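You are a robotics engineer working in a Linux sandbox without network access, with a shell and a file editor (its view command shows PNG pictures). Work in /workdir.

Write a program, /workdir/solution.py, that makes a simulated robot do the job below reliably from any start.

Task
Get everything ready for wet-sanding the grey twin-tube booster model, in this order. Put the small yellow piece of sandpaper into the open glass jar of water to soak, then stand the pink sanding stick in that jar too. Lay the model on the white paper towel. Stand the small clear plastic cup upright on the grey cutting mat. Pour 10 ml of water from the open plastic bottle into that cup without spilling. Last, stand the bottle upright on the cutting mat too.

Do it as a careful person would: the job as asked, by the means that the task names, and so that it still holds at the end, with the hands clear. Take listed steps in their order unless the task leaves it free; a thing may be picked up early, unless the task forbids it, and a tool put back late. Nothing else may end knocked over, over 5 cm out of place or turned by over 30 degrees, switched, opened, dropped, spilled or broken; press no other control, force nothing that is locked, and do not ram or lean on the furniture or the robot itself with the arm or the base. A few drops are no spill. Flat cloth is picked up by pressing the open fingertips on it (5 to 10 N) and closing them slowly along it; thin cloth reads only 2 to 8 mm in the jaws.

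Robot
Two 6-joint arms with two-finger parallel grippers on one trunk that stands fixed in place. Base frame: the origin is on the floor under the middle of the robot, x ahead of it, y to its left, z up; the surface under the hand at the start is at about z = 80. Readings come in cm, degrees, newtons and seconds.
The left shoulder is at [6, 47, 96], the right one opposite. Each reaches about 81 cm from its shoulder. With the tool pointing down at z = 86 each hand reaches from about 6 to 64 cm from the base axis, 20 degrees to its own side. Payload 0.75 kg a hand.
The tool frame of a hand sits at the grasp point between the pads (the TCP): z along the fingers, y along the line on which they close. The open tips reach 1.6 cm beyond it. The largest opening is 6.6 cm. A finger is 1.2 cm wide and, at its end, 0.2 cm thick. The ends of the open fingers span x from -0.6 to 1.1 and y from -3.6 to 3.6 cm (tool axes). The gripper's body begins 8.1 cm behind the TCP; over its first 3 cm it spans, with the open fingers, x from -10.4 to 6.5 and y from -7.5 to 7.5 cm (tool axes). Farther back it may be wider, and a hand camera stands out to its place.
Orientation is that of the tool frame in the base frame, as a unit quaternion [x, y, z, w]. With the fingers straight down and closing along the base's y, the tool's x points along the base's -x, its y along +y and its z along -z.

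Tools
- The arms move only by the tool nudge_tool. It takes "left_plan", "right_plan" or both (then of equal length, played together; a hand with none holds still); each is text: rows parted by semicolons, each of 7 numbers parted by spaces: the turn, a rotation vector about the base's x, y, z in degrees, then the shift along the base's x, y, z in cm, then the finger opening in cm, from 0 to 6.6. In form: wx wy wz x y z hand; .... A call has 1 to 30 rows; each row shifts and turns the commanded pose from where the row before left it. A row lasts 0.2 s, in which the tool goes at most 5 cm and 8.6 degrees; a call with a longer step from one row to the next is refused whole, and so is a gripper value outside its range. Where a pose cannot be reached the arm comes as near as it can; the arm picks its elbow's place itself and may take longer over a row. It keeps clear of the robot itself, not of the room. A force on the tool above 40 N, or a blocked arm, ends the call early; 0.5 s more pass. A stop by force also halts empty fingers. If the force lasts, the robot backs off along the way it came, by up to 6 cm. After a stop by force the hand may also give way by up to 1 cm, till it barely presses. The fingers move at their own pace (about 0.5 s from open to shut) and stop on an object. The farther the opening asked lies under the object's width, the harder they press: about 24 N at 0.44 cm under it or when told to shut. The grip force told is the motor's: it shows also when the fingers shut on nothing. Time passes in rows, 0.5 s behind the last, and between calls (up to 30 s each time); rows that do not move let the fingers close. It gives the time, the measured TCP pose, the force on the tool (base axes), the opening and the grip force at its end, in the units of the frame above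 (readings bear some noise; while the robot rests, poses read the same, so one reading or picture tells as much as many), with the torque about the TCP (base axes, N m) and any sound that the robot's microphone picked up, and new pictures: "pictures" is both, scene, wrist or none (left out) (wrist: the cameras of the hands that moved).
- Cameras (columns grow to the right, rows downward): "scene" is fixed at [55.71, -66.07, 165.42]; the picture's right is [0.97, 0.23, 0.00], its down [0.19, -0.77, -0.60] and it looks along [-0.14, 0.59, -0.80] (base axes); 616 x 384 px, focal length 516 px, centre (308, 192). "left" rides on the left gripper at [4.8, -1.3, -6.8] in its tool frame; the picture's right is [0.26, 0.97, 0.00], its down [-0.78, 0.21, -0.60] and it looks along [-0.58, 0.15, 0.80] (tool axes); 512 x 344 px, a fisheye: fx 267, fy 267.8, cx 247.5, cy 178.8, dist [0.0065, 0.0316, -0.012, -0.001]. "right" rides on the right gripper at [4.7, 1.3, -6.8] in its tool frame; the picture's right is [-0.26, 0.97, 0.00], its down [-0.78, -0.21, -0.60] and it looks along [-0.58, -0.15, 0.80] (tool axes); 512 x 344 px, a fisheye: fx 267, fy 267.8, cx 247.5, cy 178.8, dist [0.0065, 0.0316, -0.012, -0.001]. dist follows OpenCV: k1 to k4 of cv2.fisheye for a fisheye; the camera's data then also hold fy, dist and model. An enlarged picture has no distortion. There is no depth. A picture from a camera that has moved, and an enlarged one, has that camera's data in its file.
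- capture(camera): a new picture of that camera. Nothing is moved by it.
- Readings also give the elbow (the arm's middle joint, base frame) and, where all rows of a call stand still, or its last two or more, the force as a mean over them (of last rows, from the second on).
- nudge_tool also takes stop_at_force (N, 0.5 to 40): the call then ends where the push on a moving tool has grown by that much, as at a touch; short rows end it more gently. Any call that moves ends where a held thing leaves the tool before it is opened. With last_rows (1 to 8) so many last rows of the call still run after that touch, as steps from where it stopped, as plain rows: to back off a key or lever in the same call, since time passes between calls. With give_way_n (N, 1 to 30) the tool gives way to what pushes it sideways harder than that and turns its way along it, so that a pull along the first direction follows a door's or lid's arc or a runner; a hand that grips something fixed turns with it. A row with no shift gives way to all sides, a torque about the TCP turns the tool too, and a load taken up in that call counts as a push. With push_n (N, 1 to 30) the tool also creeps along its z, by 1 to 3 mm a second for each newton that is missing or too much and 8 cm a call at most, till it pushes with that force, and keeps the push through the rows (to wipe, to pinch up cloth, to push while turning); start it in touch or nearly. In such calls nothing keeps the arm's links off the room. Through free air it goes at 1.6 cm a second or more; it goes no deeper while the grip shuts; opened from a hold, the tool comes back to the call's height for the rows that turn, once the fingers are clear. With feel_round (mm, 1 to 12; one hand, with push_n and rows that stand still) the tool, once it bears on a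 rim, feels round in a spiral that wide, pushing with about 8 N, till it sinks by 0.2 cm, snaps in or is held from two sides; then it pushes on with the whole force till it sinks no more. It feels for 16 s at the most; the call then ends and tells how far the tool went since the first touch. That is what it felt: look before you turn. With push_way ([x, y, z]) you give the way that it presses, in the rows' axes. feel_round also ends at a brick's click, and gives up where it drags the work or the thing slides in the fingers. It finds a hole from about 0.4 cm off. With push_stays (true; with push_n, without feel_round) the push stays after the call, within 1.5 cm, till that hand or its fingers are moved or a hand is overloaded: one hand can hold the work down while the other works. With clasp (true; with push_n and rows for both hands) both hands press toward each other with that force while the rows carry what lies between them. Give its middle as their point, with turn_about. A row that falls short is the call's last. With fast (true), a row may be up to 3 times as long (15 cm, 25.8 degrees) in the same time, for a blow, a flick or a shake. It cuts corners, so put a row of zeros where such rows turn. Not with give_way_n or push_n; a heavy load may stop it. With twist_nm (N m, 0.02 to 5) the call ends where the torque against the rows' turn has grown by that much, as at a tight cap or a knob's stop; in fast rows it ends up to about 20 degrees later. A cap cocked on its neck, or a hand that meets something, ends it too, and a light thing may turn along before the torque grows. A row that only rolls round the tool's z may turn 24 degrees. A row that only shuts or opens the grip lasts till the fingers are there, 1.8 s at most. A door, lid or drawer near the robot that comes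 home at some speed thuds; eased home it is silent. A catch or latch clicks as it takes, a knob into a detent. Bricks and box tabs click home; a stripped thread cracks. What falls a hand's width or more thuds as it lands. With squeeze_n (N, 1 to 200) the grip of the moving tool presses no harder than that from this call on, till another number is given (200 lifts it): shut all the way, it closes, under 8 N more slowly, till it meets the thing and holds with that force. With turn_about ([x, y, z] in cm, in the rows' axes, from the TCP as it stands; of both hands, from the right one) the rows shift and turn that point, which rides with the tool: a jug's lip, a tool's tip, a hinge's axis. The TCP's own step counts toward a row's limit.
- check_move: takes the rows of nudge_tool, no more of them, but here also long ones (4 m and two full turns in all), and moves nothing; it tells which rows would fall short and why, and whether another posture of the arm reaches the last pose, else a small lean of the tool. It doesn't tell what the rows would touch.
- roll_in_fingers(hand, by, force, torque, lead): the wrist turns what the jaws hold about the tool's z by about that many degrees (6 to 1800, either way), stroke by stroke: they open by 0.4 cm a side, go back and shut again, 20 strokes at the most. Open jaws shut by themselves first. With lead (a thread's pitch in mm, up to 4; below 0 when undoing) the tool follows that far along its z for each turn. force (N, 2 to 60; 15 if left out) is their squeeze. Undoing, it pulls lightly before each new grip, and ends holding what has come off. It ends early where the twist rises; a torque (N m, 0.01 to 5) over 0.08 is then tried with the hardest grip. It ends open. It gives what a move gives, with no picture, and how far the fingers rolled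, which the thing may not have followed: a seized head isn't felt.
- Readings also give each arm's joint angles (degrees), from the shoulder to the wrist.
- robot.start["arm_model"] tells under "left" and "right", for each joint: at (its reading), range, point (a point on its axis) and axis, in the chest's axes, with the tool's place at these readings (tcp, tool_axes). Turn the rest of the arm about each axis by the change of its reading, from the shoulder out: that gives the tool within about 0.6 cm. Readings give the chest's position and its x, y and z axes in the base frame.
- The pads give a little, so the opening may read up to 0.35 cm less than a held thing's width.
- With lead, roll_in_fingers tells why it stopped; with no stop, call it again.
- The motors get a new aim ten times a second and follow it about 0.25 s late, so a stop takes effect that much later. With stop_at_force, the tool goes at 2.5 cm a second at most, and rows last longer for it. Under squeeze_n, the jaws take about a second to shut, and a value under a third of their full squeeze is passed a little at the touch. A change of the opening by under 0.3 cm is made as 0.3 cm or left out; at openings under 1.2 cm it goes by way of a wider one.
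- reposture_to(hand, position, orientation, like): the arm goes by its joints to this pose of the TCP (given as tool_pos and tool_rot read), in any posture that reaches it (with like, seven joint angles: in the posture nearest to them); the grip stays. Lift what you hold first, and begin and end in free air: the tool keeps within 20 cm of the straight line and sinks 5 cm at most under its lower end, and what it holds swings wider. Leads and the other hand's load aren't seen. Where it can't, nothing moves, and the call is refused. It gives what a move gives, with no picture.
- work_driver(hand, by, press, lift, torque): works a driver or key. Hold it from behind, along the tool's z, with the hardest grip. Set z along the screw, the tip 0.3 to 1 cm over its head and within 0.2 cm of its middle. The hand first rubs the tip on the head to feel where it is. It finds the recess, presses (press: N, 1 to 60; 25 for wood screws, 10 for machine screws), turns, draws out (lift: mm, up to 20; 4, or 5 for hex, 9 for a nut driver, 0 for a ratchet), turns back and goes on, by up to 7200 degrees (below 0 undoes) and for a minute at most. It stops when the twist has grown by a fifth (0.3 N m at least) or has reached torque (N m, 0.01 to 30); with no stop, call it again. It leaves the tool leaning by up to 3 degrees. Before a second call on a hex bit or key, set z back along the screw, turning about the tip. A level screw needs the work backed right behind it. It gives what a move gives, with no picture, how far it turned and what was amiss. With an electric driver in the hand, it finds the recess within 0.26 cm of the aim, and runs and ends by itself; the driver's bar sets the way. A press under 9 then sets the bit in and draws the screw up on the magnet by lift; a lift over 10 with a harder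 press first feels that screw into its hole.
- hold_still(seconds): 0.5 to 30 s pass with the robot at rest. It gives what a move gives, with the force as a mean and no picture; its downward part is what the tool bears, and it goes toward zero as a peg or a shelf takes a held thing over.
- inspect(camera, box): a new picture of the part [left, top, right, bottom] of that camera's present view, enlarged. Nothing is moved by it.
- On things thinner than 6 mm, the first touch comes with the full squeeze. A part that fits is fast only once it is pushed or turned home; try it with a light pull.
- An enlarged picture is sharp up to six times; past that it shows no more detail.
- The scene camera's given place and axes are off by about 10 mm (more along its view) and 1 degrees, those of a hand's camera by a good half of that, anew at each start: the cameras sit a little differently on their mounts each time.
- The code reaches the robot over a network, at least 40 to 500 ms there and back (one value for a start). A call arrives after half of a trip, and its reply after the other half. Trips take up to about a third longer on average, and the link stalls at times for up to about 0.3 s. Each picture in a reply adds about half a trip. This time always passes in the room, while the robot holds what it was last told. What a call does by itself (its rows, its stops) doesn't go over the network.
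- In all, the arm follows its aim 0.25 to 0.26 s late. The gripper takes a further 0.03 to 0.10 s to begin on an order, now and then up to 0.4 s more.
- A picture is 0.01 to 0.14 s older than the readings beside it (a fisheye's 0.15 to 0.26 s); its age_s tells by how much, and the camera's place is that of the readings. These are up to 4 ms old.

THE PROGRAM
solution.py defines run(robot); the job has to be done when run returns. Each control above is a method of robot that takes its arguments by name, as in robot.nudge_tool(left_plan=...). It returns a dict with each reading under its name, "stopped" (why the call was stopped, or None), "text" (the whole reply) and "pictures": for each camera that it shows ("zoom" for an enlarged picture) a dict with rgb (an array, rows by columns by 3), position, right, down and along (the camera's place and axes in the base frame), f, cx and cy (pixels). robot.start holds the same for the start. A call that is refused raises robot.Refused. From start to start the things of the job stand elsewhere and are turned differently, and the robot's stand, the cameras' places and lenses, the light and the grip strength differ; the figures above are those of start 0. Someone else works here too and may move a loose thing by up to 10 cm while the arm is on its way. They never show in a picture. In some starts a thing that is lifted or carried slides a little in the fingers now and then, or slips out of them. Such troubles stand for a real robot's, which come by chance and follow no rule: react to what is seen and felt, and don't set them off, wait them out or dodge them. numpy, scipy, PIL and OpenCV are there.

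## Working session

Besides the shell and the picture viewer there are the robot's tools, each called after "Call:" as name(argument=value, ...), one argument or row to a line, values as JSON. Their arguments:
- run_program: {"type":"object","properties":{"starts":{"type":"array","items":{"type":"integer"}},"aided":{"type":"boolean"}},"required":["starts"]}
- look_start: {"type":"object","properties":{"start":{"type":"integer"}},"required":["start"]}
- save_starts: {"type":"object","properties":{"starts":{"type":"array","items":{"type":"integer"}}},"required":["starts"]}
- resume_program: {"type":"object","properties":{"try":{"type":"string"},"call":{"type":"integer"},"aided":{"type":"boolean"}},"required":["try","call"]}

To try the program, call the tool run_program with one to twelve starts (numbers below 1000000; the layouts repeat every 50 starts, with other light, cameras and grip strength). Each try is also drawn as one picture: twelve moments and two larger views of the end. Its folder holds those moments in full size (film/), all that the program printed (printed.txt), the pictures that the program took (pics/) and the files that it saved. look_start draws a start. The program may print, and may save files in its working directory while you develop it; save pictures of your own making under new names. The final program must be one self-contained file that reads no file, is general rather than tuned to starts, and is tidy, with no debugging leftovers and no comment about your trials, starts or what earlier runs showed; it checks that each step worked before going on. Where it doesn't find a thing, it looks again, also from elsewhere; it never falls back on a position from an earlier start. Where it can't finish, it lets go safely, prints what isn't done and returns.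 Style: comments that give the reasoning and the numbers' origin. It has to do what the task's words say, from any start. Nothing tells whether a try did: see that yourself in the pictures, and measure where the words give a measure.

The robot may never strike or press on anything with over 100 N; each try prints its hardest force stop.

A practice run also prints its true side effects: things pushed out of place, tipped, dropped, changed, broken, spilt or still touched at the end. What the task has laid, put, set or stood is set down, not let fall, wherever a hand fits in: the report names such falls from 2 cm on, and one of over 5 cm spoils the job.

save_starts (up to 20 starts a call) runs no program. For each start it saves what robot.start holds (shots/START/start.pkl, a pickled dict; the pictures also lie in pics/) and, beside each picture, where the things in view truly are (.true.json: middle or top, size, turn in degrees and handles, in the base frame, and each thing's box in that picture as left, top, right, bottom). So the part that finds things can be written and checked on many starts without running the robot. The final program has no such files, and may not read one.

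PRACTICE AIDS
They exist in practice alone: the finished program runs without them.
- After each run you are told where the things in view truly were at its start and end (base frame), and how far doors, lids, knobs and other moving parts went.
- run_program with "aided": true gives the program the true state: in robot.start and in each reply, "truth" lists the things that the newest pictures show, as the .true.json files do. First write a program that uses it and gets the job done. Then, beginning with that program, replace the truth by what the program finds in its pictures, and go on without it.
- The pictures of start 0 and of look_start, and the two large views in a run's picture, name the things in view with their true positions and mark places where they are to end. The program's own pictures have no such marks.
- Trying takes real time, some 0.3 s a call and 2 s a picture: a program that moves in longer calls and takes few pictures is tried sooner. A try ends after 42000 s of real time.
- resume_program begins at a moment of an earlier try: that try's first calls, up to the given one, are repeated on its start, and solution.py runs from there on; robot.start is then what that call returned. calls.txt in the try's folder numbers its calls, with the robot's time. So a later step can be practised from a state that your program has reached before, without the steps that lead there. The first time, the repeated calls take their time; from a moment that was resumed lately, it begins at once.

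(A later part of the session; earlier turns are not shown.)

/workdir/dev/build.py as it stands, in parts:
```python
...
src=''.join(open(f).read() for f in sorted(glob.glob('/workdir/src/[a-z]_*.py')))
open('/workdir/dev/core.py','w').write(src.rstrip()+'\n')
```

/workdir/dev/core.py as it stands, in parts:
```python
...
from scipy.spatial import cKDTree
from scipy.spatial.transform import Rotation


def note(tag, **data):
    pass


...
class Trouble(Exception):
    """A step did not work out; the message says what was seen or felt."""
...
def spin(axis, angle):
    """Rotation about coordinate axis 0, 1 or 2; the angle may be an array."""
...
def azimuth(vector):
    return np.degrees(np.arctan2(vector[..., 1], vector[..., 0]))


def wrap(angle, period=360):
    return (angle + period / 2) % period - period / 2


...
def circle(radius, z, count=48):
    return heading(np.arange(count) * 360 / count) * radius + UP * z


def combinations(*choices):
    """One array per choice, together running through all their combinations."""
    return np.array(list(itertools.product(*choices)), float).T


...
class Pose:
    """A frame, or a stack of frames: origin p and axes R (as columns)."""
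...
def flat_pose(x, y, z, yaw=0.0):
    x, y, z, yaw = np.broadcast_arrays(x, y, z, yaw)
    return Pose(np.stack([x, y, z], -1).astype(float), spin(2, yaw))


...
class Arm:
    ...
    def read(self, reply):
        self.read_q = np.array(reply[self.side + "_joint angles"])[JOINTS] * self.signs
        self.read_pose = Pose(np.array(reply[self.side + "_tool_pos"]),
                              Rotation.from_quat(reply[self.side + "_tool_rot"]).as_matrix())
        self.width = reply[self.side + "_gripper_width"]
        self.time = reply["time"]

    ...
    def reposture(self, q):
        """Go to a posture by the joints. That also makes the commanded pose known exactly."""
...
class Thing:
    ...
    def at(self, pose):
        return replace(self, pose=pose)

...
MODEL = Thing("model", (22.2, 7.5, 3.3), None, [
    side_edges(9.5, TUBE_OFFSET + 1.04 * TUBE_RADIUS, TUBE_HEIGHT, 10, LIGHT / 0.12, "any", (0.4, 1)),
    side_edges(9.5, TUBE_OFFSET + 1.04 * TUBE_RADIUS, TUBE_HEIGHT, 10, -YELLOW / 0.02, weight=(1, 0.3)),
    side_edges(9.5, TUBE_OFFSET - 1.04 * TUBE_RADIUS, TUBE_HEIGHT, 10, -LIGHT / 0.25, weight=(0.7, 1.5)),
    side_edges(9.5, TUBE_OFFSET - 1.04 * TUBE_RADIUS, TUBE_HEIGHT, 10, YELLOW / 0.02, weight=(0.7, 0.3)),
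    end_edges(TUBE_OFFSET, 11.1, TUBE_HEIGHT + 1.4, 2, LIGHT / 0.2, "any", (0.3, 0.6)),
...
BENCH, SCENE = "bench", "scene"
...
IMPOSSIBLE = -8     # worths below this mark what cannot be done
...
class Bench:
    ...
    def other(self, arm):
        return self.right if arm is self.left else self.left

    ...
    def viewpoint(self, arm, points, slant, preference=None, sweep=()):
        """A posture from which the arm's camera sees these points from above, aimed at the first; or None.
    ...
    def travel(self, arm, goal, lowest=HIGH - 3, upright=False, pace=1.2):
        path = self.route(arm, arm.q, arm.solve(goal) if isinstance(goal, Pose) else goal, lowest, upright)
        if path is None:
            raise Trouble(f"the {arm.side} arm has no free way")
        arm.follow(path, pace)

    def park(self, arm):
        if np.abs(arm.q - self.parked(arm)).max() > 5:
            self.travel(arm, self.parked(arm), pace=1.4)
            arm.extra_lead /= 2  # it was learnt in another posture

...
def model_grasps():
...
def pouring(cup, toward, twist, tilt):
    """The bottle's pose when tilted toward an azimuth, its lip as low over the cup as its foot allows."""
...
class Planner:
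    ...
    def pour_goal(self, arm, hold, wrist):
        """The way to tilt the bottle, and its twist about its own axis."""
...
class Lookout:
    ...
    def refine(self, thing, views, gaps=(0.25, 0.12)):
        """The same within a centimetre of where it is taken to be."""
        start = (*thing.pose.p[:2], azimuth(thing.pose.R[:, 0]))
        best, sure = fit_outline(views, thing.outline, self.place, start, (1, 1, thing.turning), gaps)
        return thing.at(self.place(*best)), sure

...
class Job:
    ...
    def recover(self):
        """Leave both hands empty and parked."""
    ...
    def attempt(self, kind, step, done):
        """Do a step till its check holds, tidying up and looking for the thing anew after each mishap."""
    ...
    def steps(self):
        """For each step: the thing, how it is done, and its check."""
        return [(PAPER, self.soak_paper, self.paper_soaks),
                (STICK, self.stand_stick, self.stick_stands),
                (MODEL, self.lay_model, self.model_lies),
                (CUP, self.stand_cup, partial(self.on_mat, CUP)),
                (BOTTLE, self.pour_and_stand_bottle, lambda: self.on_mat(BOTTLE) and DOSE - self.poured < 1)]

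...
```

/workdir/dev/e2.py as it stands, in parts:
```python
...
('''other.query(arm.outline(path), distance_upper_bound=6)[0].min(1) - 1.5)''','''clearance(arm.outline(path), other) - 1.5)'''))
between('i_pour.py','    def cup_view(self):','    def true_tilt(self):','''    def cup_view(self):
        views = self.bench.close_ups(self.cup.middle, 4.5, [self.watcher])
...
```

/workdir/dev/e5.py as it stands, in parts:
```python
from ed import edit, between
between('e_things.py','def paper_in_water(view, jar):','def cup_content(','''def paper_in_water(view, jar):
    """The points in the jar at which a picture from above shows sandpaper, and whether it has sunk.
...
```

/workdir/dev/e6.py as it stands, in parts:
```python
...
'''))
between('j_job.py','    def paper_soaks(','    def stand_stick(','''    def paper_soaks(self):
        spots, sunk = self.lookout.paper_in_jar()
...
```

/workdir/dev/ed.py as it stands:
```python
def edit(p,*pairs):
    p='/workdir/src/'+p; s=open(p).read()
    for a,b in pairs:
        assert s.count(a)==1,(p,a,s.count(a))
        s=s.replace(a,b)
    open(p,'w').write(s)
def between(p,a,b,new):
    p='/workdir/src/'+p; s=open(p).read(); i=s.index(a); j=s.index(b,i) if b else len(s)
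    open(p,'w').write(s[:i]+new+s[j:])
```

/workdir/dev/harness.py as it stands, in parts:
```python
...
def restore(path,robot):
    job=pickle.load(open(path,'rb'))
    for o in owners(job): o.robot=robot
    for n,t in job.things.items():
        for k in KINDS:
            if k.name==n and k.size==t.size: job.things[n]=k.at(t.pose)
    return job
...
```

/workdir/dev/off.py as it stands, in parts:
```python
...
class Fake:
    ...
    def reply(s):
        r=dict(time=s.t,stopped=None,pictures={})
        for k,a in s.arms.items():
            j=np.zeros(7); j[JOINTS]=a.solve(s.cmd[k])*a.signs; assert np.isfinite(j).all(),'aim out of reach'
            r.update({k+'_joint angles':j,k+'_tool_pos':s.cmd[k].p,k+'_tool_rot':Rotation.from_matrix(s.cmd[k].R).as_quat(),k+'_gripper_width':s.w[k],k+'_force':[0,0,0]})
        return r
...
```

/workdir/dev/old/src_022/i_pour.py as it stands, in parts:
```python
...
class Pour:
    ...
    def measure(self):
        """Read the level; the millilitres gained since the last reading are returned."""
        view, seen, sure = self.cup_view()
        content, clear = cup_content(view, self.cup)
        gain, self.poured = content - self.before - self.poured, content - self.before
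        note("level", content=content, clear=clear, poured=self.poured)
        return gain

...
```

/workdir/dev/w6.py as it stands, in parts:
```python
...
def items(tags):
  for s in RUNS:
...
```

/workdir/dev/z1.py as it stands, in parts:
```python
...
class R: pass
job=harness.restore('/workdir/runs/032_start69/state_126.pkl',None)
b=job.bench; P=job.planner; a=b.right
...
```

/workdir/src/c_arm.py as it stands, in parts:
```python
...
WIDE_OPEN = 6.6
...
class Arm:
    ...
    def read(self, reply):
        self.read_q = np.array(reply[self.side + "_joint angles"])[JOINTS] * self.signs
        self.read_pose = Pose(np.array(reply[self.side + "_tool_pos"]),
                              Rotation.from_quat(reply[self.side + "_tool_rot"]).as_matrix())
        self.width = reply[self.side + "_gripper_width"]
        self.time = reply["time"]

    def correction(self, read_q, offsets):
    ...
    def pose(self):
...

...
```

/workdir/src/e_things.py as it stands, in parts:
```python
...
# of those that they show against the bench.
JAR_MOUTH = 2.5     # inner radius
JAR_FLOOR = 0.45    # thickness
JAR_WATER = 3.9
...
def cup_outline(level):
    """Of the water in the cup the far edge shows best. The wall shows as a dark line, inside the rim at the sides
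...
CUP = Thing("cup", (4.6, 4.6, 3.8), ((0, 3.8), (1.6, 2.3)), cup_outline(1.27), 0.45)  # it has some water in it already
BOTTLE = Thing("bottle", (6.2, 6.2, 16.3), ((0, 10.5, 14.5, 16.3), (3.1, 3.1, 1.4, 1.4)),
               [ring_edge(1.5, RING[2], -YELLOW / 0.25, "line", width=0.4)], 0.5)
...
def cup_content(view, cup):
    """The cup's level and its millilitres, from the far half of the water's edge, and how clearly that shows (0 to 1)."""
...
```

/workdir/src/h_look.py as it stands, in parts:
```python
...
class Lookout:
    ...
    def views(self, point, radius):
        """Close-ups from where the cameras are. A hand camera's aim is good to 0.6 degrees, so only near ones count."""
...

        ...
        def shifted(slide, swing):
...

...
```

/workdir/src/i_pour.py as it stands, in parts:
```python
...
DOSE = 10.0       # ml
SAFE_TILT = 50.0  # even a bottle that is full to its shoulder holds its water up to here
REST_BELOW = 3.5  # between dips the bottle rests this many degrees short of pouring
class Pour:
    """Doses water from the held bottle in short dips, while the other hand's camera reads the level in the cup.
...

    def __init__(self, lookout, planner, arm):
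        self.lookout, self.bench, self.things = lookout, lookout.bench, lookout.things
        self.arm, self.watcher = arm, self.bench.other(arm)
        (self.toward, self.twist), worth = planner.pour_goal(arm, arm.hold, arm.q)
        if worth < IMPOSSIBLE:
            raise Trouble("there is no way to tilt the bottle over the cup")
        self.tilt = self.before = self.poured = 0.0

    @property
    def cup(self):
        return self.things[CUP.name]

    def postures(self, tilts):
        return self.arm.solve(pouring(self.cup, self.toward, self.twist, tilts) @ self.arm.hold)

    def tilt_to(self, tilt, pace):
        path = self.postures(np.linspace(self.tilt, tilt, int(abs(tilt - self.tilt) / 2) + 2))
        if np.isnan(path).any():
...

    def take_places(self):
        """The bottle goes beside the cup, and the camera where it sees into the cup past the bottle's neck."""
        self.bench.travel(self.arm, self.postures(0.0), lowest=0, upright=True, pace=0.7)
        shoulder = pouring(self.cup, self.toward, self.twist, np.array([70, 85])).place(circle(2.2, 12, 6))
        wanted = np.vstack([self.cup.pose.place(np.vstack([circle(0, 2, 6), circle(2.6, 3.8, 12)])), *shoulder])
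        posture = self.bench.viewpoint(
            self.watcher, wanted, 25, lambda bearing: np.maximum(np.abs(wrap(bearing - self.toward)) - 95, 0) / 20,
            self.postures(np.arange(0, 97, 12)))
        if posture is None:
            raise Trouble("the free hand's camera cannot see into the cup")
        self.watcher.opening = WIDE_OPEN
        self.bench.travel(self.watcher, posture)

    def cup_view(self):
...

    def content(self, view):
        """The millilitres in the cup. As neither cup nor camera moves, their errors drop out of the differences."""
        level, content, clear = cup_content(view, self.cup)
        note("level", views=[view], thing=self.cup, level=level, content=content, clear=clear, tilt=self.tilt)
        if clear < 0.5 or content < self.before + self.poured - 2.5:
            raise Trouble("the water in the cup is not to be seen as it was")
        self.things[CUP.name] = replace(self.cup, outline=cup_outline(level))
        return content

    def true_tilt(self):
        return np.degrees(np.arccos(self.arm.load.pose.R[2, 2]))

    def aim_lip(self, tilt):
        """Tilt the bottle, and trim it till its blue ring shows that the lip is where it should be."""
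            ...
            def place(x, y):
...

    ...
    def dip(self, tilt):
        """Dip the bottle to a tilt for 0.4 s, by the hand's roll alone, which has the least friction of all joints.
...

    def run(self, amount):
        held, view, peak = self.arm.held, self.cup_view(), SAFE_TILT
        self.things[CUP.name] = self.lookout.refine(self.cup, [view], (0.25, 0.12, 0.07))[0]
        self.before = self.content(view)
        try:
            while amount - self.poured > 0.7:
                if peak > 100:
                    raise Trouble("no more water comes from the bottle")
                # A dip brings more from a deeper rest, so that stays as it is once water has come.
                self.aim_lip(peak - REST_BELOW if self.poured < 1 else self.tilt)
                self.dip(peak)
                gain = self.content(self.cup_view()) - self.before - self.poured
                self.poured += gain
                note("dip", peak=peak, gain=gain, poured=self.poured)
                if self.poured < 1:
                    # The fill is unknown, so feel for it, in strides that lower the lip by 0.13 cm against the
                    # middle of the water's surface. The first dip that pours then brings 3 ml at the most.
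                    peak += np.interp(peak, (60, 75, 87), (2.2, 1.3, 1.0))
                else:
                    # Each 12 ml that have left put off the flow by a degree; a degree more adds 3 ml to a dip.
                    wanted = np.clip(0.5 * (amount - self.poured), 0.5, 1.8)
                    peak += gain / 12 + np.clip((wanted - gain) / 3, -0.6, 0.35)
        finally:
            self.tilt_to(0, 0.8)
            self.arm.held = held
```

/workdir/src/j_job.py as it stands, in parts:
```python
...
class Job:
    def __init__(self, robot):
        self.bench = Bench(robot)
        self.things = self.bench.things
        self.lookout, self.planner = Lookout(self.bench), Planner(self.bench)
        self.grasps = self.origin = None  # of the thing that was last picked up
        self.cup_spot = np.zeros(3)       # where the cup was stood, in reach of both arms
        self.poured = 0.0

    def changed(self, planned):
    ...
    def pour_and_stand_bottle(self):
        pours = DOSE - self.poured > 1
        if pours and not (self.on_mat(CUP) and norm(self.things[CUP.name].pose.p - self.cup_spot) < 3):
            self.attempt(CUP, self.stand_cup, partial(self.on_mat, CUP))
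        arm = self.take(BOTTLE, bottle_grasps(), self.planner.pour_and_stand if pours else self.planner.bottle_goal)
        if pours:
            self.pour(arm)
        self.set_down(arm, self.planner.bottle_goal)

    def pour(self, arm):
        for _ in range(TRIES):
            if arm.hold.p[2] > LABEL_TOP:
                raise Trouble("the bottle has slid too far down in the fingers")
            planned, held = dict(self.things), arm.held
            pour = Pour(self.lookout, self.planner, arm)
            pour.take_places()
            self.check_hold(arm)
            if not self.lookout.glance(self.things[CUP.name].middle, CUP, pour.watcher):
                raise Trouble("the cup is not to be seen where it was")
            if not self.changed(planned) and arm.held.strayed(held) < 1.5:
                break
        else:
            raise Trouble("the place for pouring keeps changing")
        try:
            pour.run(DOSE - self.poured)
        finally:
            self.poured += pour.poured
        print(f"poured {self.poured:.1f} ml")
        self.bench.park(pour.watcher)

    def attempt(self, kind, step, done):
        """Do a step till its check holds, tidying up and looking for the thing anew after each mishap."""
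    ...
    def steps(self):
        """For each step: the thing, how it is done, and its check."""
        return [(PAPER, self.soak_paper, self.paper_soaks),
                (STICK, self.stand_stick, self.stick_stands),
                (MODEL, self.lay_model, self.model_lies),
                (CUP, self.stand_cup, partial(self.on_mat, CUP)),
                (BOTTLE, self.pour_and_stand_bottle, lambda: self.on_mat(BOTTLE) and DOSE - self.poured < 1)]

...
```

```bash
cd /workdir/dev; cat build.py; cat > final.py <<'E'
"""src -> final_solution.py without the dev notes; lists names that look unused"""
import ast,glob,re,collections
src='\n\n'.join(open(f).read().strip('\n')+'\n' for f in sorted(glob.glob('/workdir/src/*.py')))
tree=ast.parse(src); drop=set()
for n in ast.walk(tree):
    if isinstance(n,ast.Expr) and isinstance(n.value,ast.Call) and getattr(n.value.func,'id','')=='note' or isinstance(n,ast.FunctionDef) and n.name=='note':
        drop|=set(range(n.lineno,n.end_lineno+1))
out='\n'.join(l for i,l in enumerate(src.split('\n'),1) if i not in drop)
out=re.sub(r'\n{4,}','\n\n\n',out).rstrip('\n')+'\n'
out=out.replace('import Rotation\n\n\nTRIES','import Rotation\n\nTRIES')
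open('final_solution.py','w').write(out); tree=ast.parse(out)
loads=collections.Counter([n.id for n in ast.walk(tree) if isinstance(n,ast.Name) and isinstance(n.ctx,ast.Load)]+[n.attr for n in ast.walk(tree) if isinstance(n,ast.Attribute) and isinstance(n.ctx,ast.Load)])
for n in ast.walk(tree):
    if isinstance(n,(ast.FunctionDef,ast.ClassDef)) and not loads[n.name] and not n.name.startswith('__') and n.name!='run': print('unused def',n.name)
    if isinstance(n,ast.Attribute) and isinstance(n.ctx,ast.Store) and not loads[n.attr]: print('unused attr',n.attr)
    if isinstance(n,ast.alias) and not loads[n.asname or n.name]: print('unused import',n.name)
    if isinstance(n,ast.FunctionDef):
        used={m.id for m in ast.walk(n) if isinstance(m,ast.Name) and isinstance(m.ctx,ast.Load)}
        for m in ast.walk(n):
            name=m.id if isinstance(m,ast.Name) and isinstance(m.ctx,ast.Store) else m.arg if isinstance(m,ast.arg) else None
            if name and name not in used and name not in('_','self'): print('unused local',n.name,name)
for n in tree.body:
    if isinstance(n,ast.Assign):
        for m in ast.walk(n):
            if isinstance(m,ast.Name) and isinstance(m.ctx,ast.Store) and not loads[m.id]: print('unused global',m.id)
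print(len(out.split('\n')),'lines; long:',[i for i,l in enumerate(out.split('\n'),1) if len(l)>120])
E
python3 final.py
cat > ../solution.py <<'E'
import sys; sys.path.insert(0,'/workdir/dev')
import core, harness
from core import *
def run(robot):
    robot=harness.spy(robot); job=harness.restore('/workdir/runs/032_start69/state_126.pkl',robot)
    for a in job.bench.arms: a.read(robot.start); a.opening=a.width; a.reposture(a.q)
    job.things['model']=MODEL.at(flat_pose(65.7,-8.3,80.2,51))
    G=model_grasps(); side, end, lean, roll, offset, aside = combinations((-1, 1), (0, 180), range(0, 51, 10), (0, 180), (0, 3), (0, 15))
    G.cost=G.cost+5*((offset==0)|(aside==0))
    core.model_grasps=lambda:G
    job.attempt(*job.steps()[2]); core.note('end'); job.recover()
E
```

```text
import glob
src=''.join(open(f).read() for f in sorted(glob.glob('/workdir/src/[a-z]_*.py')))
open('/workdir/dev/core.py','w').write(src.rstrip()+'\n')
unused attr time
unused global JAR_MOUTH
1982 lines; long: [666, 870, 1334, 1417, 1453, 1510, 1622]
```

Call:
resume_program(
  try="032_start69",
  call=181,
  aided=true,
)

```text
start 69: the program ran to its end; ended at 364 s after 35 calls; force stops 0; side effects: none; picture: runs/033_start69/film.png
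truly, at the start (base frame, cm): curled sandpaper middle [33.5, -16.5, 80.2], its own corners [[33.5, -13.6, 80.0], [30.8, -17.6, 80.0], [33.6, -19.4, 80.0], [36.2, -15.4, 80.0]], 100% lying open; rinse jar middle [33.8, -2.7, 83.7], turned 91.0 degrees; fine sanding stick middle [24.8, 10.4, 80.4], turned 89.0 degrees; twin booster model middle [60.3, -10.4, 81.8], turned -126.0 degrees; paper towel middle [41.0, -37.0, 80.0], its own corners [[32.4, -23.6, 80.3], [34.1, -51.4, 80.1], [49.6, -50.5, 80.0], [47.9, -22.6, 80.3]], 100% lying open; water cup middle [41.7, -13.3, 81.9], turned -24.0 degrees; cutting mat top [67.5, -9.0, 80.2], turned -90.0 degrees; water bottle middle [43.4, -0.1, 88.1], turned -44.0 degrees; unpainted model wing middle [55.0, 22.5, 80.2], turned -95.0 degrees; black clamp handle middle [62.5, 15.5, 80.7], turned to -0.0 degrees (shut 0.0, open 40.0); stirring stick middle [51.5, 32.0, 80.1], turned -87.0 degrees
truly, at the end (base frame, cm): curled sandpaper middle [33.8, -2.1, 81.2], its own corners [[31.6, -1.5, 82.8], [36.2, -2.0, 81.8], [35.9, -2.9, 80.4], [31.4, -3.3, 80.4]], 51% lying open; rinse jar middle [33.8, -2.7, 83.7], turned 91.0 degrees; fine sanding stick middle [33.5, -1.2, 87.1], turned 102.0 degrees; twin booster model middle [41.1, -36.9, 81.7], turned -87.0 degrees; paper towel middle [40.9, -37.0, 80.0], its own corners [[32.4, -23.6, 80.4], [34.0, -51.5, 80.1], [49.5, -50.5, 80.0], [47.8, -22.7, 80.3]], 100% lying open; water cup middle [41.7, -13.3, 81.9], turned -24.0 degrees; cutting mat top [67.5, -9.0, 80.2], turned -90.0 degrees; water bottle middle [43.4, -0.1, 88.1], turned -44.0 degrees
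truly, parts that move: black clamp handle turns from 0 (shut) to 40 (open) degrees: -0 at the start, -0 to -0 on the way, -0 at the end; shaker jar holder turns from -50 (shut) to 50 (open) degrees: 0 at the start, 0 to 0 on the way, 0 at the end
```

```bash
cd /workdir; grep -v -E "inspect|# track" runs/033_start69/log.txt | cut -c1-170; cd dev; python3 - <<'E'
from nv import *
for n in read('033_69'):
    if n['tag'] in('held','down','at','end'):
        t=n['truth'].get('twin booster model'); print(n['tag'],n['call'],{k:v for k,v in t.items() if k not in('box','name')})
E
```

```text
1 316.5 real 1 +0.9 reposture_to    
2 317.3 real 2 +0.8 reposture_to    
    # step name=model mat=[ 67.38 -14.84  80.18]
3 322.0 real 7 +4.8 nudge_tool  right rows 20 pos [56.88, -11.78, 101.83] F [-17.7, -12.2, -3.9] w 3.80  
4 322.7 real 8 +1.0 nudge_tool  right rows 1 pos [56.96, -11.76, 101.83] F [-18.4, -12.7, -4.2] w 3.80  
    # own name=model thing=[65.77 -8.3  80.2 ]51 stayed=[65.92 -8.05 80.2 ]51/0.55
8 325.6 real 14 +1.9 nudge_tool  right rows 5 pos [56.93, -11.71, 90.58] F [2.0, 0.6, 5.8] w 3.80  
9 326.4 real 15 +0.8 nudge_tool  right rows 1 pos [56.92, -11.71, 90.53] F [2.7, 1.7, 5.5] w 3.80  
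    # own name=model thing=[65.76 -8.25 80.2 ]51 stayed=[65.79 -8.3  80.2 ]51/0.45
13 329.2 real 21 +1.5 nudge_tool  right rows 4 pos [59.24, -10.69, 87.07] F [-16.4, -11.9, 2.0] w 3.80  
14 330.0 real 22 +0.8 nudge_tool  right rows 1 pos [59.27, -10.68, 87.08] F [-16.1, -11.9, 2.6] w 3.80  
    # own name=model thing=[65.79 -8.3  80.2 ]51 stayed=[65.82 -8.31 80.2 ]51/0.36
18 333.0 real 29 +1.6 nudge_tool  right rows 4 pos [60.77, -9.99, 84.61] F [-19.6, -13.4, 0.4] w 3.80  
19 334.6 real 31 +1.6 nudge_tool  right rows 5 pos [61.91, -9.4, 82.51] F [-22.1, -14.7, 1.8] w 3.80  
    # at name=model miss=[-0.04 -0.01 -0.05] thing=[65.79 -8.3  80.2 ]51
20 336.7 real 34 +3.0 nudge_tool  right rows 6 pos [61.98, -9.41, 82.48] F [-21.5, -13.3, 1.7] w 2.93  
    # width name=model width=2.93 side=right
21 338.3 real 36 +2.2 nudge_tool  right rows 5 pos [61.91, -9.34, 86.77] F [0.7, -0.4, -8.9] w 2.93  
22 339.1 real 37 +1.0 nudge_tool  right rows 1 pos [61.92, -9.34, 86.86] F [1.3, -0.2, -7.7] w 2.93  
    # width name=model width=2.93 side=right
    # held name=model thing=[65.75 -8.24 84.6 ]51 tool=[61.95 -9.11 86.95]
23 344.3 real 44 +7.2 nudge_tool  right rows 23 pos [51.53, -23.05, 86.65] F [14.8, 7.5, -5.5] w 2.96  
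24 349.3 real 51 +6.9 nudge_tool  right rows 22 pos [39.09, -40.15, 86.5] F [12.5, 0.2, -8.7] w 2.96  
25 350.0 real 52 +1.1 nudge_tool  right rows 1 pos [39.07, -40.23, 86.52] F [12.3, 1.3, -8.9] w 2.96  
    # width name=model width=2.96 side=right
    # held name=model thing=[ 41.27 -37.14  83.97]93 tool=[ 39.04 -40.31  86.37]
    # own name=paper towel thing=[ 41.17 -36.98  80.  ]93 stayed=[ 41.03 -36.75  80.  ]95/0.19
29 352.6 real 58 +2.1 nudge_tool  right rows 4 pos [39.0, -40.31, 84.64] F [2.5, -0.6, 5.9] w 2.96  
30 354.6 real 66 +7.7 nudge_tool  right rows 7 pos [39.13, -40.09, 82.61] F [-0.1, -1.8, 9.5] w 2.96  
    # down name=model miss=[ 0.11  0.   -0.01]
31 356.1 real 72 +6.4 nudge_tool  right rows 4 pos [39.12, -40.07, 82.57] F [3.3, -1.2, 7.6] w 3.83  
32 358.1 real 77 +4.8 nudge_tool  right rows 7 pos [37.93, -43.73, 88.45] F [0.6, 1.7, -9.7] w 3.86  
33 363.3 real 83 +5.5 nudge_tool  right rows 23 pos [17.67, -33.05, 116.1] F [0.0, 3.8, -6.4] w 3.86  
    # end 
at 19 {'centre': [65.7, -8.2, 81.8], 'size': [22.2, 7.5, 3.3], 'yaw': -129.0, 'tilt': 0, 'foot_top_z': [80.2, 83.5]}
held 22 {'centre': [65.8, -8.2, 86.2], 'size': [22.2, 7.5, 3.3], 'yaw': -129.0, 'tilt': 0, 'foot_top_z': [84.5, 87.9]}
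held 25 {'centre': [41.2, -37.0, 85.4], 'size': [22.2, 7.5, 3.3], 'yaw': -87.0, 'tilt': 3, 'foot_top_z': [83.1, 87.8]}
down 30 {'centre': [41.1, -36.8, 81.8], 'size': [22.2, 7.5, 3.3], 'yaw': -86.0, 'tilt': 2, 'foot_top_z': [80.0, 83.6]}
end 35 {'centre': [41.1, -36.9, 81.7], 'size': [22.2, 7.5, 3.3], 'yaw': -87.0, 'tilt': 0, 'foot_top_z': [80.0, 83.3]}
```

View /workdir/runs/033_start69/film.png

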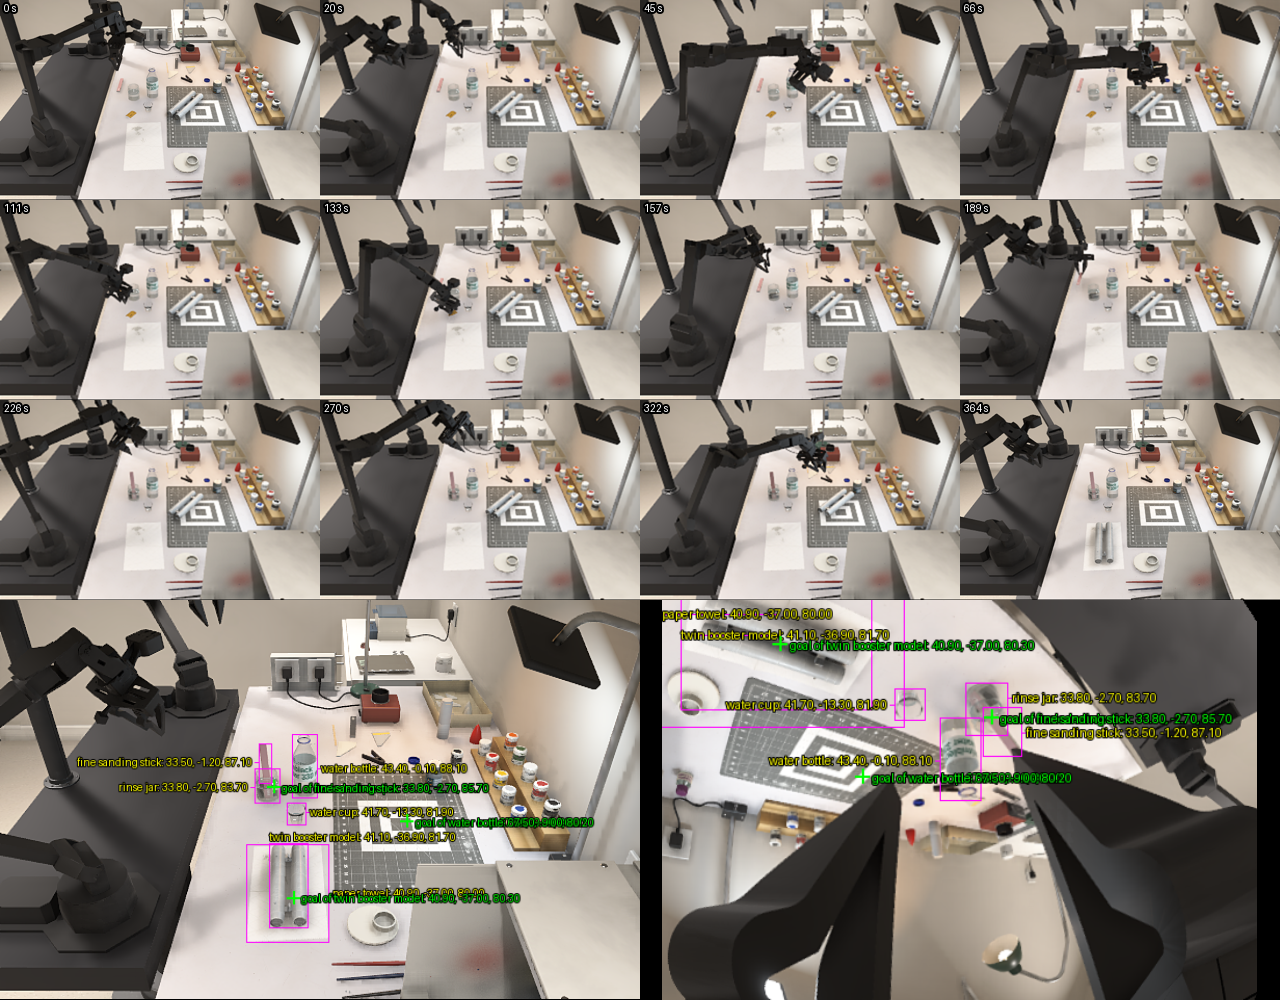

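```bash
cd /workdir/dev; python3 - <<'E'
from ed import edit, between
between('i_pour.py',"    def __init__(self, lookout, planner, arm):","    @property\n    def cup(self)","""    def __init__(self, lookout, planner):
        self.lookout, self.planner, self.bench, self.things = lookout, planner, lookout.bench, lookout.things
        self.arm = self.watcher = self.toward = self.twist = None
        self.tilt, self.peak = 0.0, SAFE_TILT  # of the bottle at rest, and in the next dip
        self.before, self.poured = None, 0.0   # ml in the cup at first, and added since
        self.blind = []                        # bearings from which the water did not show

    @property
    def lacking(self):
        \"\"\"The millilitres still to be poured. Less than a small dip brings counts as none.\"\"\"
        return DOSE - self.poured if DOSE - self.poured > 0.7 else 0.0

""")
between('i_pour.py',"    def take_places(self):","        self.watcher.opening = WIDE_OPEN","""    def take_places(self, arm):
        \"\"\"The bottle goes beside the cup, and the camera where it sees into the cup past the bottle's neck.\"\"\"
        def cost(bearing):
            return (np.maximum(np.abs(wrap(bearing - self.toward)) - 95, 0) / 20
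                    + sum(1.5 * (np.abs(wrap(bearing - blind)) < 25) for blind in self.blind))

        self.arm, self.watcher = arm, self.bench.other(arm)
        (self.toward, self.twist), worth = self.planner.pour_goal(arm, arm.hold, arm.q)
        if worth < IMPOSSIBLE:
            raise Trouble("there is no way to tilt the bottle over the cup")
        self.bench.travel(arm, self.postures(0.0), lowest=0, upright=True, pace=0.7)
        shoulder = pouring(self.cup, self.toward, self.twist, np.array([70, 85])).place(circle(2.2, 12, 6))
        wanted = np.vstack([self.cup.pose.place(np.vstack([circle(0, 2, 6), circle(2.6, 3.8, 12)])), *shoulder])
        # From over 45 degrees off the vertical the cup's front wall begins to hide the water's far edge.
        posture = self.bench.viewpoint(self.watcher, wanted, 25, cost, self.postures(np.arange(0, 97, 12)))
        if posture is None:
            raise Trouble("the free hand's camera cannot see into the cup")
""")
between('i_pour.py',"    def content(self, view):","    def true_tilt(self):","""    def measure(self, view):
        \"\"\"Read how much is poured by now, and return how much of it is new.

        While neither cup nor camera moves, their errors drop out of the differences.
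        \"\"\"
        level, content, clear = cup_content(view, self.cup)
        note("level", views=[view], thing=self.cup, level=level, content=content, clear=clear, tilt=self.tilt)
        before = content if self.before is None else self.before
        gain = content - before - self.poured
        if clear < 0.5 or gain < -2.5:
            self.blind.append(azimuth(view.pose.p - self.cup.pose.p))
            raise Trouble("the water's edge in the cup does not show clearly")
        self.things[CUP.name] = replace(self.cup, outline=cup_outline(level))
        self.before, self.poured = before, content - before
        return gain

""")
between('i_pour.py',"    def run(self, amount):",None,"""    def run(self):
        held, view = self.arm.held, self.cup_view()
        self.things[CUP.name] = self.lookout.refine(self.cup, [view], (0.25, 0.12, 0.07))[0]
        self.measure(view)
        come = 0.0
        self.peak = max(self.peak - 6, SAFE_TILT)  # taken up anew, the bottle may sit a few degrees differently
        try:
            while self.lacking:
                if self.peak > 100:
                    raise Trouble("no more water comes from the bottle")
                # A dip brings more from a deeper rest, so that stays as it is once water has come.
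                self.aim_lip(self.peak - REST_BELOW if come < 1 else self.tilt)
                self.dip(self.peak)
                gain = self.measure(self.cup_view())
                come += gain
                note("dip", peak=self.peak, gain=gain, poured=self.poured)
                if come < 1:
                    # The fill is unknown, so feel for it, in strides that lower the lip by 0.13 cm against the
                    # middle of the water's surface. The first dip that pours then brings 4 ml at the most.
                    self.peak += np.interp(self.peak, (60, 75, 87), (2.2, 1.3, 1.0)) * np.clip(self.lacking / 8, 0.3, 1)
                else:
                    # Each 12 ml that have left put off the flow by a degree; a degree more adds 3 ml to a dip.
                    wanted = np.clip(self.lacking / 2, 0.5, 1.8)
                    self.peak += gain / 12 + np.clip((wanted - gain) / 3, -0.6, 0.35)
        finally:
            self.tilt_to(0, 0.8)
            self.arm.held = held
        print(f"poured {self.poured:.1f} ml")


""")
edit('j_job.py',("""        self.grasps = self.origin = None  # of""","""        self.pour = Pour(self.lookout, self.planner)
        self.grasps = self.origin = None  # of"""),
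("""both arms
        self.poured = 0.0
""","""both arms
"""),
("pours = DOSE - self.poured > 1","pours = self.pour.lacking"),
("            self.pour(arm)\n","            self.fill_cup(arm)\n"),
("    def pour(self, arm):","    def fill_cup(self, arm):"),
("""            pour = Pour(self.lookout, self.planner, arm)
            pour.take_places()
""","""            self.pour.take_places(arm)
"""),("CUP, pour.watcher):","CUP, self.pour.watcher):"),
("""        try:
            pour.run(DOSE - self.poured)
        finally:
            self.poured += pour.poured
        print(f"poured {self.poured:.1f} ml")
        self.bench.park(pour.watcher)
""","""        self.pour.run()
        self.bench.park(self.pour.watcher)
"""),("and DOSE - self.poured < 1)","and not self.pour.lacking)"))
edit('c_arm.py',("""        self.time = reply["time"]\n""",""))
edit('e_things.py',("JAR_MOUTH = 2.5     # inner radius\n",""))
E
python3 build.py; python3 final.py; for l in 666 870 1334 1417 1453 1510 1622; do :; done; awk 'length>120{print FILENAME":"FNR": "$0}' ../src/*.py | grep -v 'note('; (python3 t3.py "range(0,35,2)" > /tmp/t3a.txt & python3 t3.py "range(1,35,2)" > /tmp/t3b.txt; wait); cat /tmp/t3a.txt /tmp/t3b.txt | sort -n | sed -E 's/ [0-9]+s\|/|/g' | cut -c1-260
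```

```text
1996 lines; long: [665, 868, 1332, 1415, 1451, 1508, 1638]
../src/d_sight.py:54:         stencil = [-across, across] + {"line": [0 * across], "any": [along - across, along + across]}.get(self.style, [])
../src/e_things.py:118:     """The cup's level and its millilitres, from the far half of the water's edge, and how clearly that shows (0 to 1)."""
../src/g_plan.py:219:             stages += [(poses, WIDE_OPEN, None, [BOTTLE.name]), (poses, WIDE_OPEN, load, [BOTTLE.name, CUP.name, BENCH])]
../src/h_look.py:70:         views = [view for view in views if thing.sight(view)[2] < -0.3]  # a grazing look does not tell how far off it is
../src/h_look.py:108:         """Whether a thing is found in these views. The likeliest places get a closer look, unless one is beyond doubt."""
../src/h_look.py:167:             return Pose(pivot, spin(1, swing)) @ Pose(held.pose.p - pivot + np.multiply.outer(slide, length), held.pose.R)
../src/i_pour.py:94:                 return Pose(bottle.pose.p + np.stack([x, y, 0 * x], -1), np.broadcast_to(bottle.pose.R, x.shape + (3, 3)))
0 paper r20 c1.0 w0.7 | stick l35 c1.0 w0.7 | model r40 c0.9 w0.9 | cup l40 c1.0 w0.7 [-12.  18.]| ottle l72 c1.0 w0.6 [-4. 18.]pour 240 45 w0.6| 
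1 paper r40 c0.5 w0.9 | stick r20 c0.5 w0.7 | model r30 c1.0 w1.0 | cup r10 c1.0 w0.2 [-13.  10.]| ottle r72 c1.0 w0.1 [-13.  18.]pour 320 45 w0.1| 
2 paper r20 c1.0 w0.7 | stick l20 c0.9 w0.8 | model r40 c0.9 w0.9 | cup r20 c1.0 w-0.5 [-12.   8.]| RELAY ottle l72 c1.0 w0.0 [-33.  18.]|  ottle r84 c0.2 w0.2 [-5.  3.]pour 30 45 w0.2| 
3 paper r20 c1.0 w0.7 | stick r20 c0.9 w0.8 | model r30 c0.8 w1.0 | cup l40 c0.9 w0.8 [-12.  18.]| ottle l72 c1.0 w0.6 [-4. 18.]pour 240 45 w0.6| 
4 paper r40 c0.5 w0.9 | stick r40 c0.9 w0.8 | model r30 c0.8 w1.0 | cup r30 c1.0 w0.7 [-12.  13.]| ottle l72 c1.0 w0.0 [-5. 18.]pour 240 60 w0.0| 
5 paper r20 c1.0 w0.7 | stick r40 c1.0 w1.0 | model r30 c0.7 w1.0 | cup l30 c1.0 w0.6 [-12.  18.]| ottle l78 c1.0 w0.1 [-12.  10.]pour 30 -45 w0.1| 
6 paper r40 c0.5 w0.9 | stick r25 c1.0 w0.9 | model r30 c1.0 w1.0 | cup l40 c1.0 w0.2 [-13.  18.]| ottle l84 c0.8 w0.3 [-5. 18.]pour 350 -60 w0.3| 
7 paper r40 c0.5 w0.9 | stick l15 c0.6 w0.5 | model r30 c1.0 w1.0 | cup r40 c1.0 w1.0 [-12.  13.]| ottle r72 c1.0 w0.5 [-8.  7.]pour 80 -60 w0.5| 
8 paper r20 c1.0 w0.7 | stick r30 c0.5 w0.8 | model r30 c0.7 w1.0 | cup r10 c1.0 w-0.7 [-13.   7.]| ottle l72 c1.0 w0.1 [-10.  18.]pour 230 60 w0.1| 
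9 paper r20 c1.0 w0.7 | stick r40 c1.0 w1.0 | model r30 c0.7 w1.0 | cup l30 c1.0 w0.6 [-13.  18.]| ottle l78 c1.0 w0.1 [-12.  10.]pour 30 -45 w0.1| 
10 paper r20 c1.0 w0.7 | stick l25 c1.0 w0.9 | model r40 c0.9 w0.9 | cup l30 c1.0 w0.6 [-13.  18.]| ottle l72 c1.0 w0.6 [-5. 18.]pour 240 45 w0.6| 
11 paper r40 c0.5 w0.9 | stick r40 c0.7 w1.0 | model r30 c1.0 w1.0 | cup r40 c1.0 w1.0 [-12.  13.]| ottle l78 c0.7 w0.1 [-8. 19.]pour 250 75 w0.1| 
12 paper r20 c1.0 w0.7 | stick l25 c1.0 w0.9 | model r40 c0.9 w0.9 | cup r10 c1.0 w-0.8 [-13.   7.]| ottle l72 c1.0 w0.1 [-12.  16.]pour 230 60 w0.1| 
13 paper r40 c0.8 w0.9 | stick r25 c0.9 w0.8 | model r40 c0.7 w0.9 | cup l50 c1.0 w0.0 [-13.  16.]| ottle r78 c0.2 w0.1 [-10.  10.]pour 330 45 w0.1| 
14 paper r20 c1.0 w0.7 | stick r20 c0.7 w0.9 | model r40 c0.9 w0.9 | cup r50 c0.6 w0.5 [-12.  18.]| ottle l84 c0.5 w-0.0 [-4. 18.]pour 230 45 w-0.0| 
15 paper r20 c1.0 w0.7 | stick r25 c0.8 w0.9 | model r30 c0.7 w1.0 | cup r30 c1.0 w0.9 [-12.   7.]| ottle r65 c0.7 w0.7 [-5.  2.]pour 120 -45 w0.7| 
16 paper r20 c1.0 w0.7 | stick r20 c1.0 w0.9 | model r40 c0.9 w0.9 | cup l50 c0.5 w0.5 [-12.  18.]| ottle l72 c1.0 w0.6 [-4. 18.]pour 240 45 w0.6| 
17 paper r25 c0.7 w0.8 | stick r30 c0.6 w0.6 | model r40 c0.9 w0.9 | cup l30 c0.4 w0.6 [-12.  18.]| ottle l72 c1.0 w0.6 [-4. 18.]pour 240 45 w0.6| 
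18 paper r20 c1.0 w0.7 | stick r15 c1.0 w0.7 | model r40 c0.7 w0.9 | cup l40 c1.0 w0.8 [-12.  18.]| ottle l72 c1.0 w0.6 [-4. 18.]pour 240 45 w0.6| 
19 paper r20 c1.0 w0.7 | stick l40 c0.6 w0.6 | model r40 c0.9 w0.9 | cup r10 c1.0 w-0.5 [-13.   7.]| ottle r65 c0.7 w0.7 [-7.  2.]pour 120 -45 w0.7| 
20 paper r20 c1.0 w0.7 | stick l15 c0.6 w0.5 | model r40 c0.9 w0.9 | cup l40 c1.0 w0.8 [-12.  18.]| ottle l72 c0.9 w0.6 [-4. 18.]pour 240 45 w0.6| 
21 paper r20 c1.0 w0.7 | stick l 5 c1.0 w0.7 | model r40 c0.9 w0.9 | cup l40 c1.0 w0.8 [-12.  18.]| ottle l72 c1.0 w0.6 [-4. 18.]pour 240 45 w0.6| 
22 paper r40 c0.8 w0.9 | stick r15 c1.0 w0.9 | model r30 c0.3 w1.0 | cup r30 c1.0 w0.5 [-13.  13.]| ottle r72 c1.0 w0.1 [-10.   7.]pour 330 45 w0.1| 
23 paper r40 c0.5 w0.9 | stick l 5 c1.0 w0.8 | model r30 c1.0 w1.0 | cup l50 c1.0 w0.4 [-12.  16.]| ottle r72 c1.0 w0.6 [-12.   8.]pour 120 -45 w0.6| 
24 paper r20 c1.0 w0.7 | stick r20 c1.0 w0.9 | model r30 c0.7 w1.0 | cup r30 c1.0 w0.8 [-12.   8.]| ottle r72 c0.9 w0.1 [-12.  16.]pour 320 45 w0.1| 
25 paper r20 c1.0 w0.7 | stick l10 c0.9 w0.8 | model r40 c0.5 w0.9 | cup l30 c1.0 w1.0 [-12.  18.]| ottle l72 c1.0 w0.6 [-13.   8.]pour 240 45 w0.6| 
26 paper r40 c0.8 w0.9 | stick r20 c1.0 w0.8 | model r30 c0.5 w1.0 | cup r30 c1.0 w0.5 [-13.  13.]| ottle r72 c0.9 w0.1 [-10.   2.]pour 120 -45 w0.1| 
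27 paper r20 c1.0 w0.7 | stick r15 c0.5 w0.6 | model r40 c0.9 w0.9 | cup r30 c1.0 w0.5 [-12.   7.]| ottle r65 c0.4 w-0.1 [-5.  2.]pour 120 -45 w-0.1| 
28 paper r40 c0.5 w0.9 | stick r20 c0.9 w0.9 | model r30 c0.8 w1.0 | cup r10 c1.0 w0.1 [-13.  10.]| ottle l78 c1.0 w0.1 [-12.  18.]pour 230 60 w0.1| 
29 paper r40 c0.8 w0.9 | stick r25 c1.0 w0.9 | model r40 c0.7 w0.9 | cup r30 c1.0 w0.5 [-13.  13.]| ottle l78 c1.0 w-0.1 [-10.  19.]pour 30 -60 w-0.1| 
30 paper r20 c1.0 w0.7 | stick r40 c0.9 w0.8 | model r40 c0.5 w0.9 | cup r40 c0.5 w0.2 [-12.  13.]| ottle r65 c0.5 w0.1 [-8.  5.]pour 330 60 w0.1| 
31 paper r40 c0.8 w0.9 | stick r40 c1.0 w0.8 | model r40 c0.7 w0.9 | cup r30 c0.3 w0.5 [-13.  13.]| ottle l84 c1.0 w-0.0 [-10.  19.]pour 260 75 w-0.0| 
32 paper r20 c1.0 w0.7 | stick l40 c0.6 w0.8 | model r40 c0.9 w0.9 | cup l20 c1.0 w0.0 [-13.  19.]| ottle l72 c1.0 w0.7 [-5. 18.]pour 240 45 w0.7| 
33 paper r20 c1.0 w0.7 | stick r25 c0.7 w0.7 | model r40 c0.9 w0.9 | cup l40 c1.0 w0.8 [-12.  18.]| ottle l72 c0.9 w0.6 [-4. 18.]pour 240 45 w0.6| 
34 paper r40 c0.8 w0.9 | stick r25 c1.0 w0.9 | model r40 c0.7 w0.9 | cup r30 c0.0 w0.5 [-13.  13.]| ottle r72 c1.0 w0.6 [-12.   5.]pour 110 -45 w0.6| 
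```

```bash
cd /workdir/dev; python3 - <<'E'
from ed import edit
edit('d_sight.py',("""        stencil = [-across, across] + {"line": [0 * across], "any": [along - across, along + across]}.get(self.style, [])
""","""        more = {"line": [0 * across], "any": [along - across, along + across]}
        stencil = [-across, across] + more.get(self.style, [])
"""))
edit('e_things.py',("""The cup's level and its millilitres, from the far half of the water's edge, and how clearly that shows (0 to 1).""","""The cup's level and its millilitres, from the far half of the water's edge, and how clear that is (0 to 1)."""))
edit('g_plan.py',("""            stages += [(poses, WIDE_OPEN, None, [BOTTLE.name]), (poses, WIDE_OPEN, load, [BOTTLE.name, CUP.name, BENCH])]
""","""            stages += [(poses, WIDE_OPEN, None, [BOTTLE.name]),
                       (poses, WIDE_OPEN, load, [BOTTLE.name, CUP.name, BENCH])]
"""))
edit('h_look.py',("# a grazing look does not tell how far off it is","# a grazing look does not tell the distance"),
("Whether a thing is found in these views. The likeliest places get a closer look, unless one is beyond doubt.","Whether these views show a thing. The likeliest places get a closer look, unless one is beyond doubt."),
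("""            return Pose(pivot, spin(1, swing)) @ Pose(held.pose.p - pivot + np.multiply.outer(slide, length), held.pose.R)
""","""            return Pose(pivot, spin(1, swing)) @ held.pose.shifted(np.multiply.outer(slide, length) - pivot)
"""))
edit('i_pour.py',("""                return Pose(bottle.pose.p + np.stack([x, y, 0 * x], -1), np.broadcast_to(bottle.pose.R, x.shape + (3, 3)))
""","""                return flat_pose(x, y, 0) @ bottle.pose
"""))
E
python3 build.py; python3 final.py; cp final_solution.py ../solution.py; python3 -c "
import sys; sys.path.insert(0,'/workdir'); import solution"; grep -n "note" ../solution.py; sed -n 1,30p ../solution.py
```

```text
1998 lines; long: []
"""Get the bench ready for wet-sanding the booster model.

Units are cm, degrees and seconds, in the robot's base frame.
"""
import itertools
from dataclasses import dataclass, replace
from functools import partial

import cv2
import numpy as np
from scipy.ndimage import map_coordinates
from scipy.optimize import least_squares
from scipy.spatial import cKDTree
from scipy.spatial.transform import Rotation

TRIES = 4  # how often anything is tried before it is given up


class Trouble(Exception):
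    """A step did not work out; the message says what was seen or felt."""


# ---------------------------------------------------------------- geometry

X, Y, UP = np.eye(3)
DOWNWARD = np.diag([-1.0, 1.0, -1.0])  # tool axes with the fingers straight down
TABLE = 80.0                           # given height of the bench
MAT_TOP = TABLE + 0.2
```

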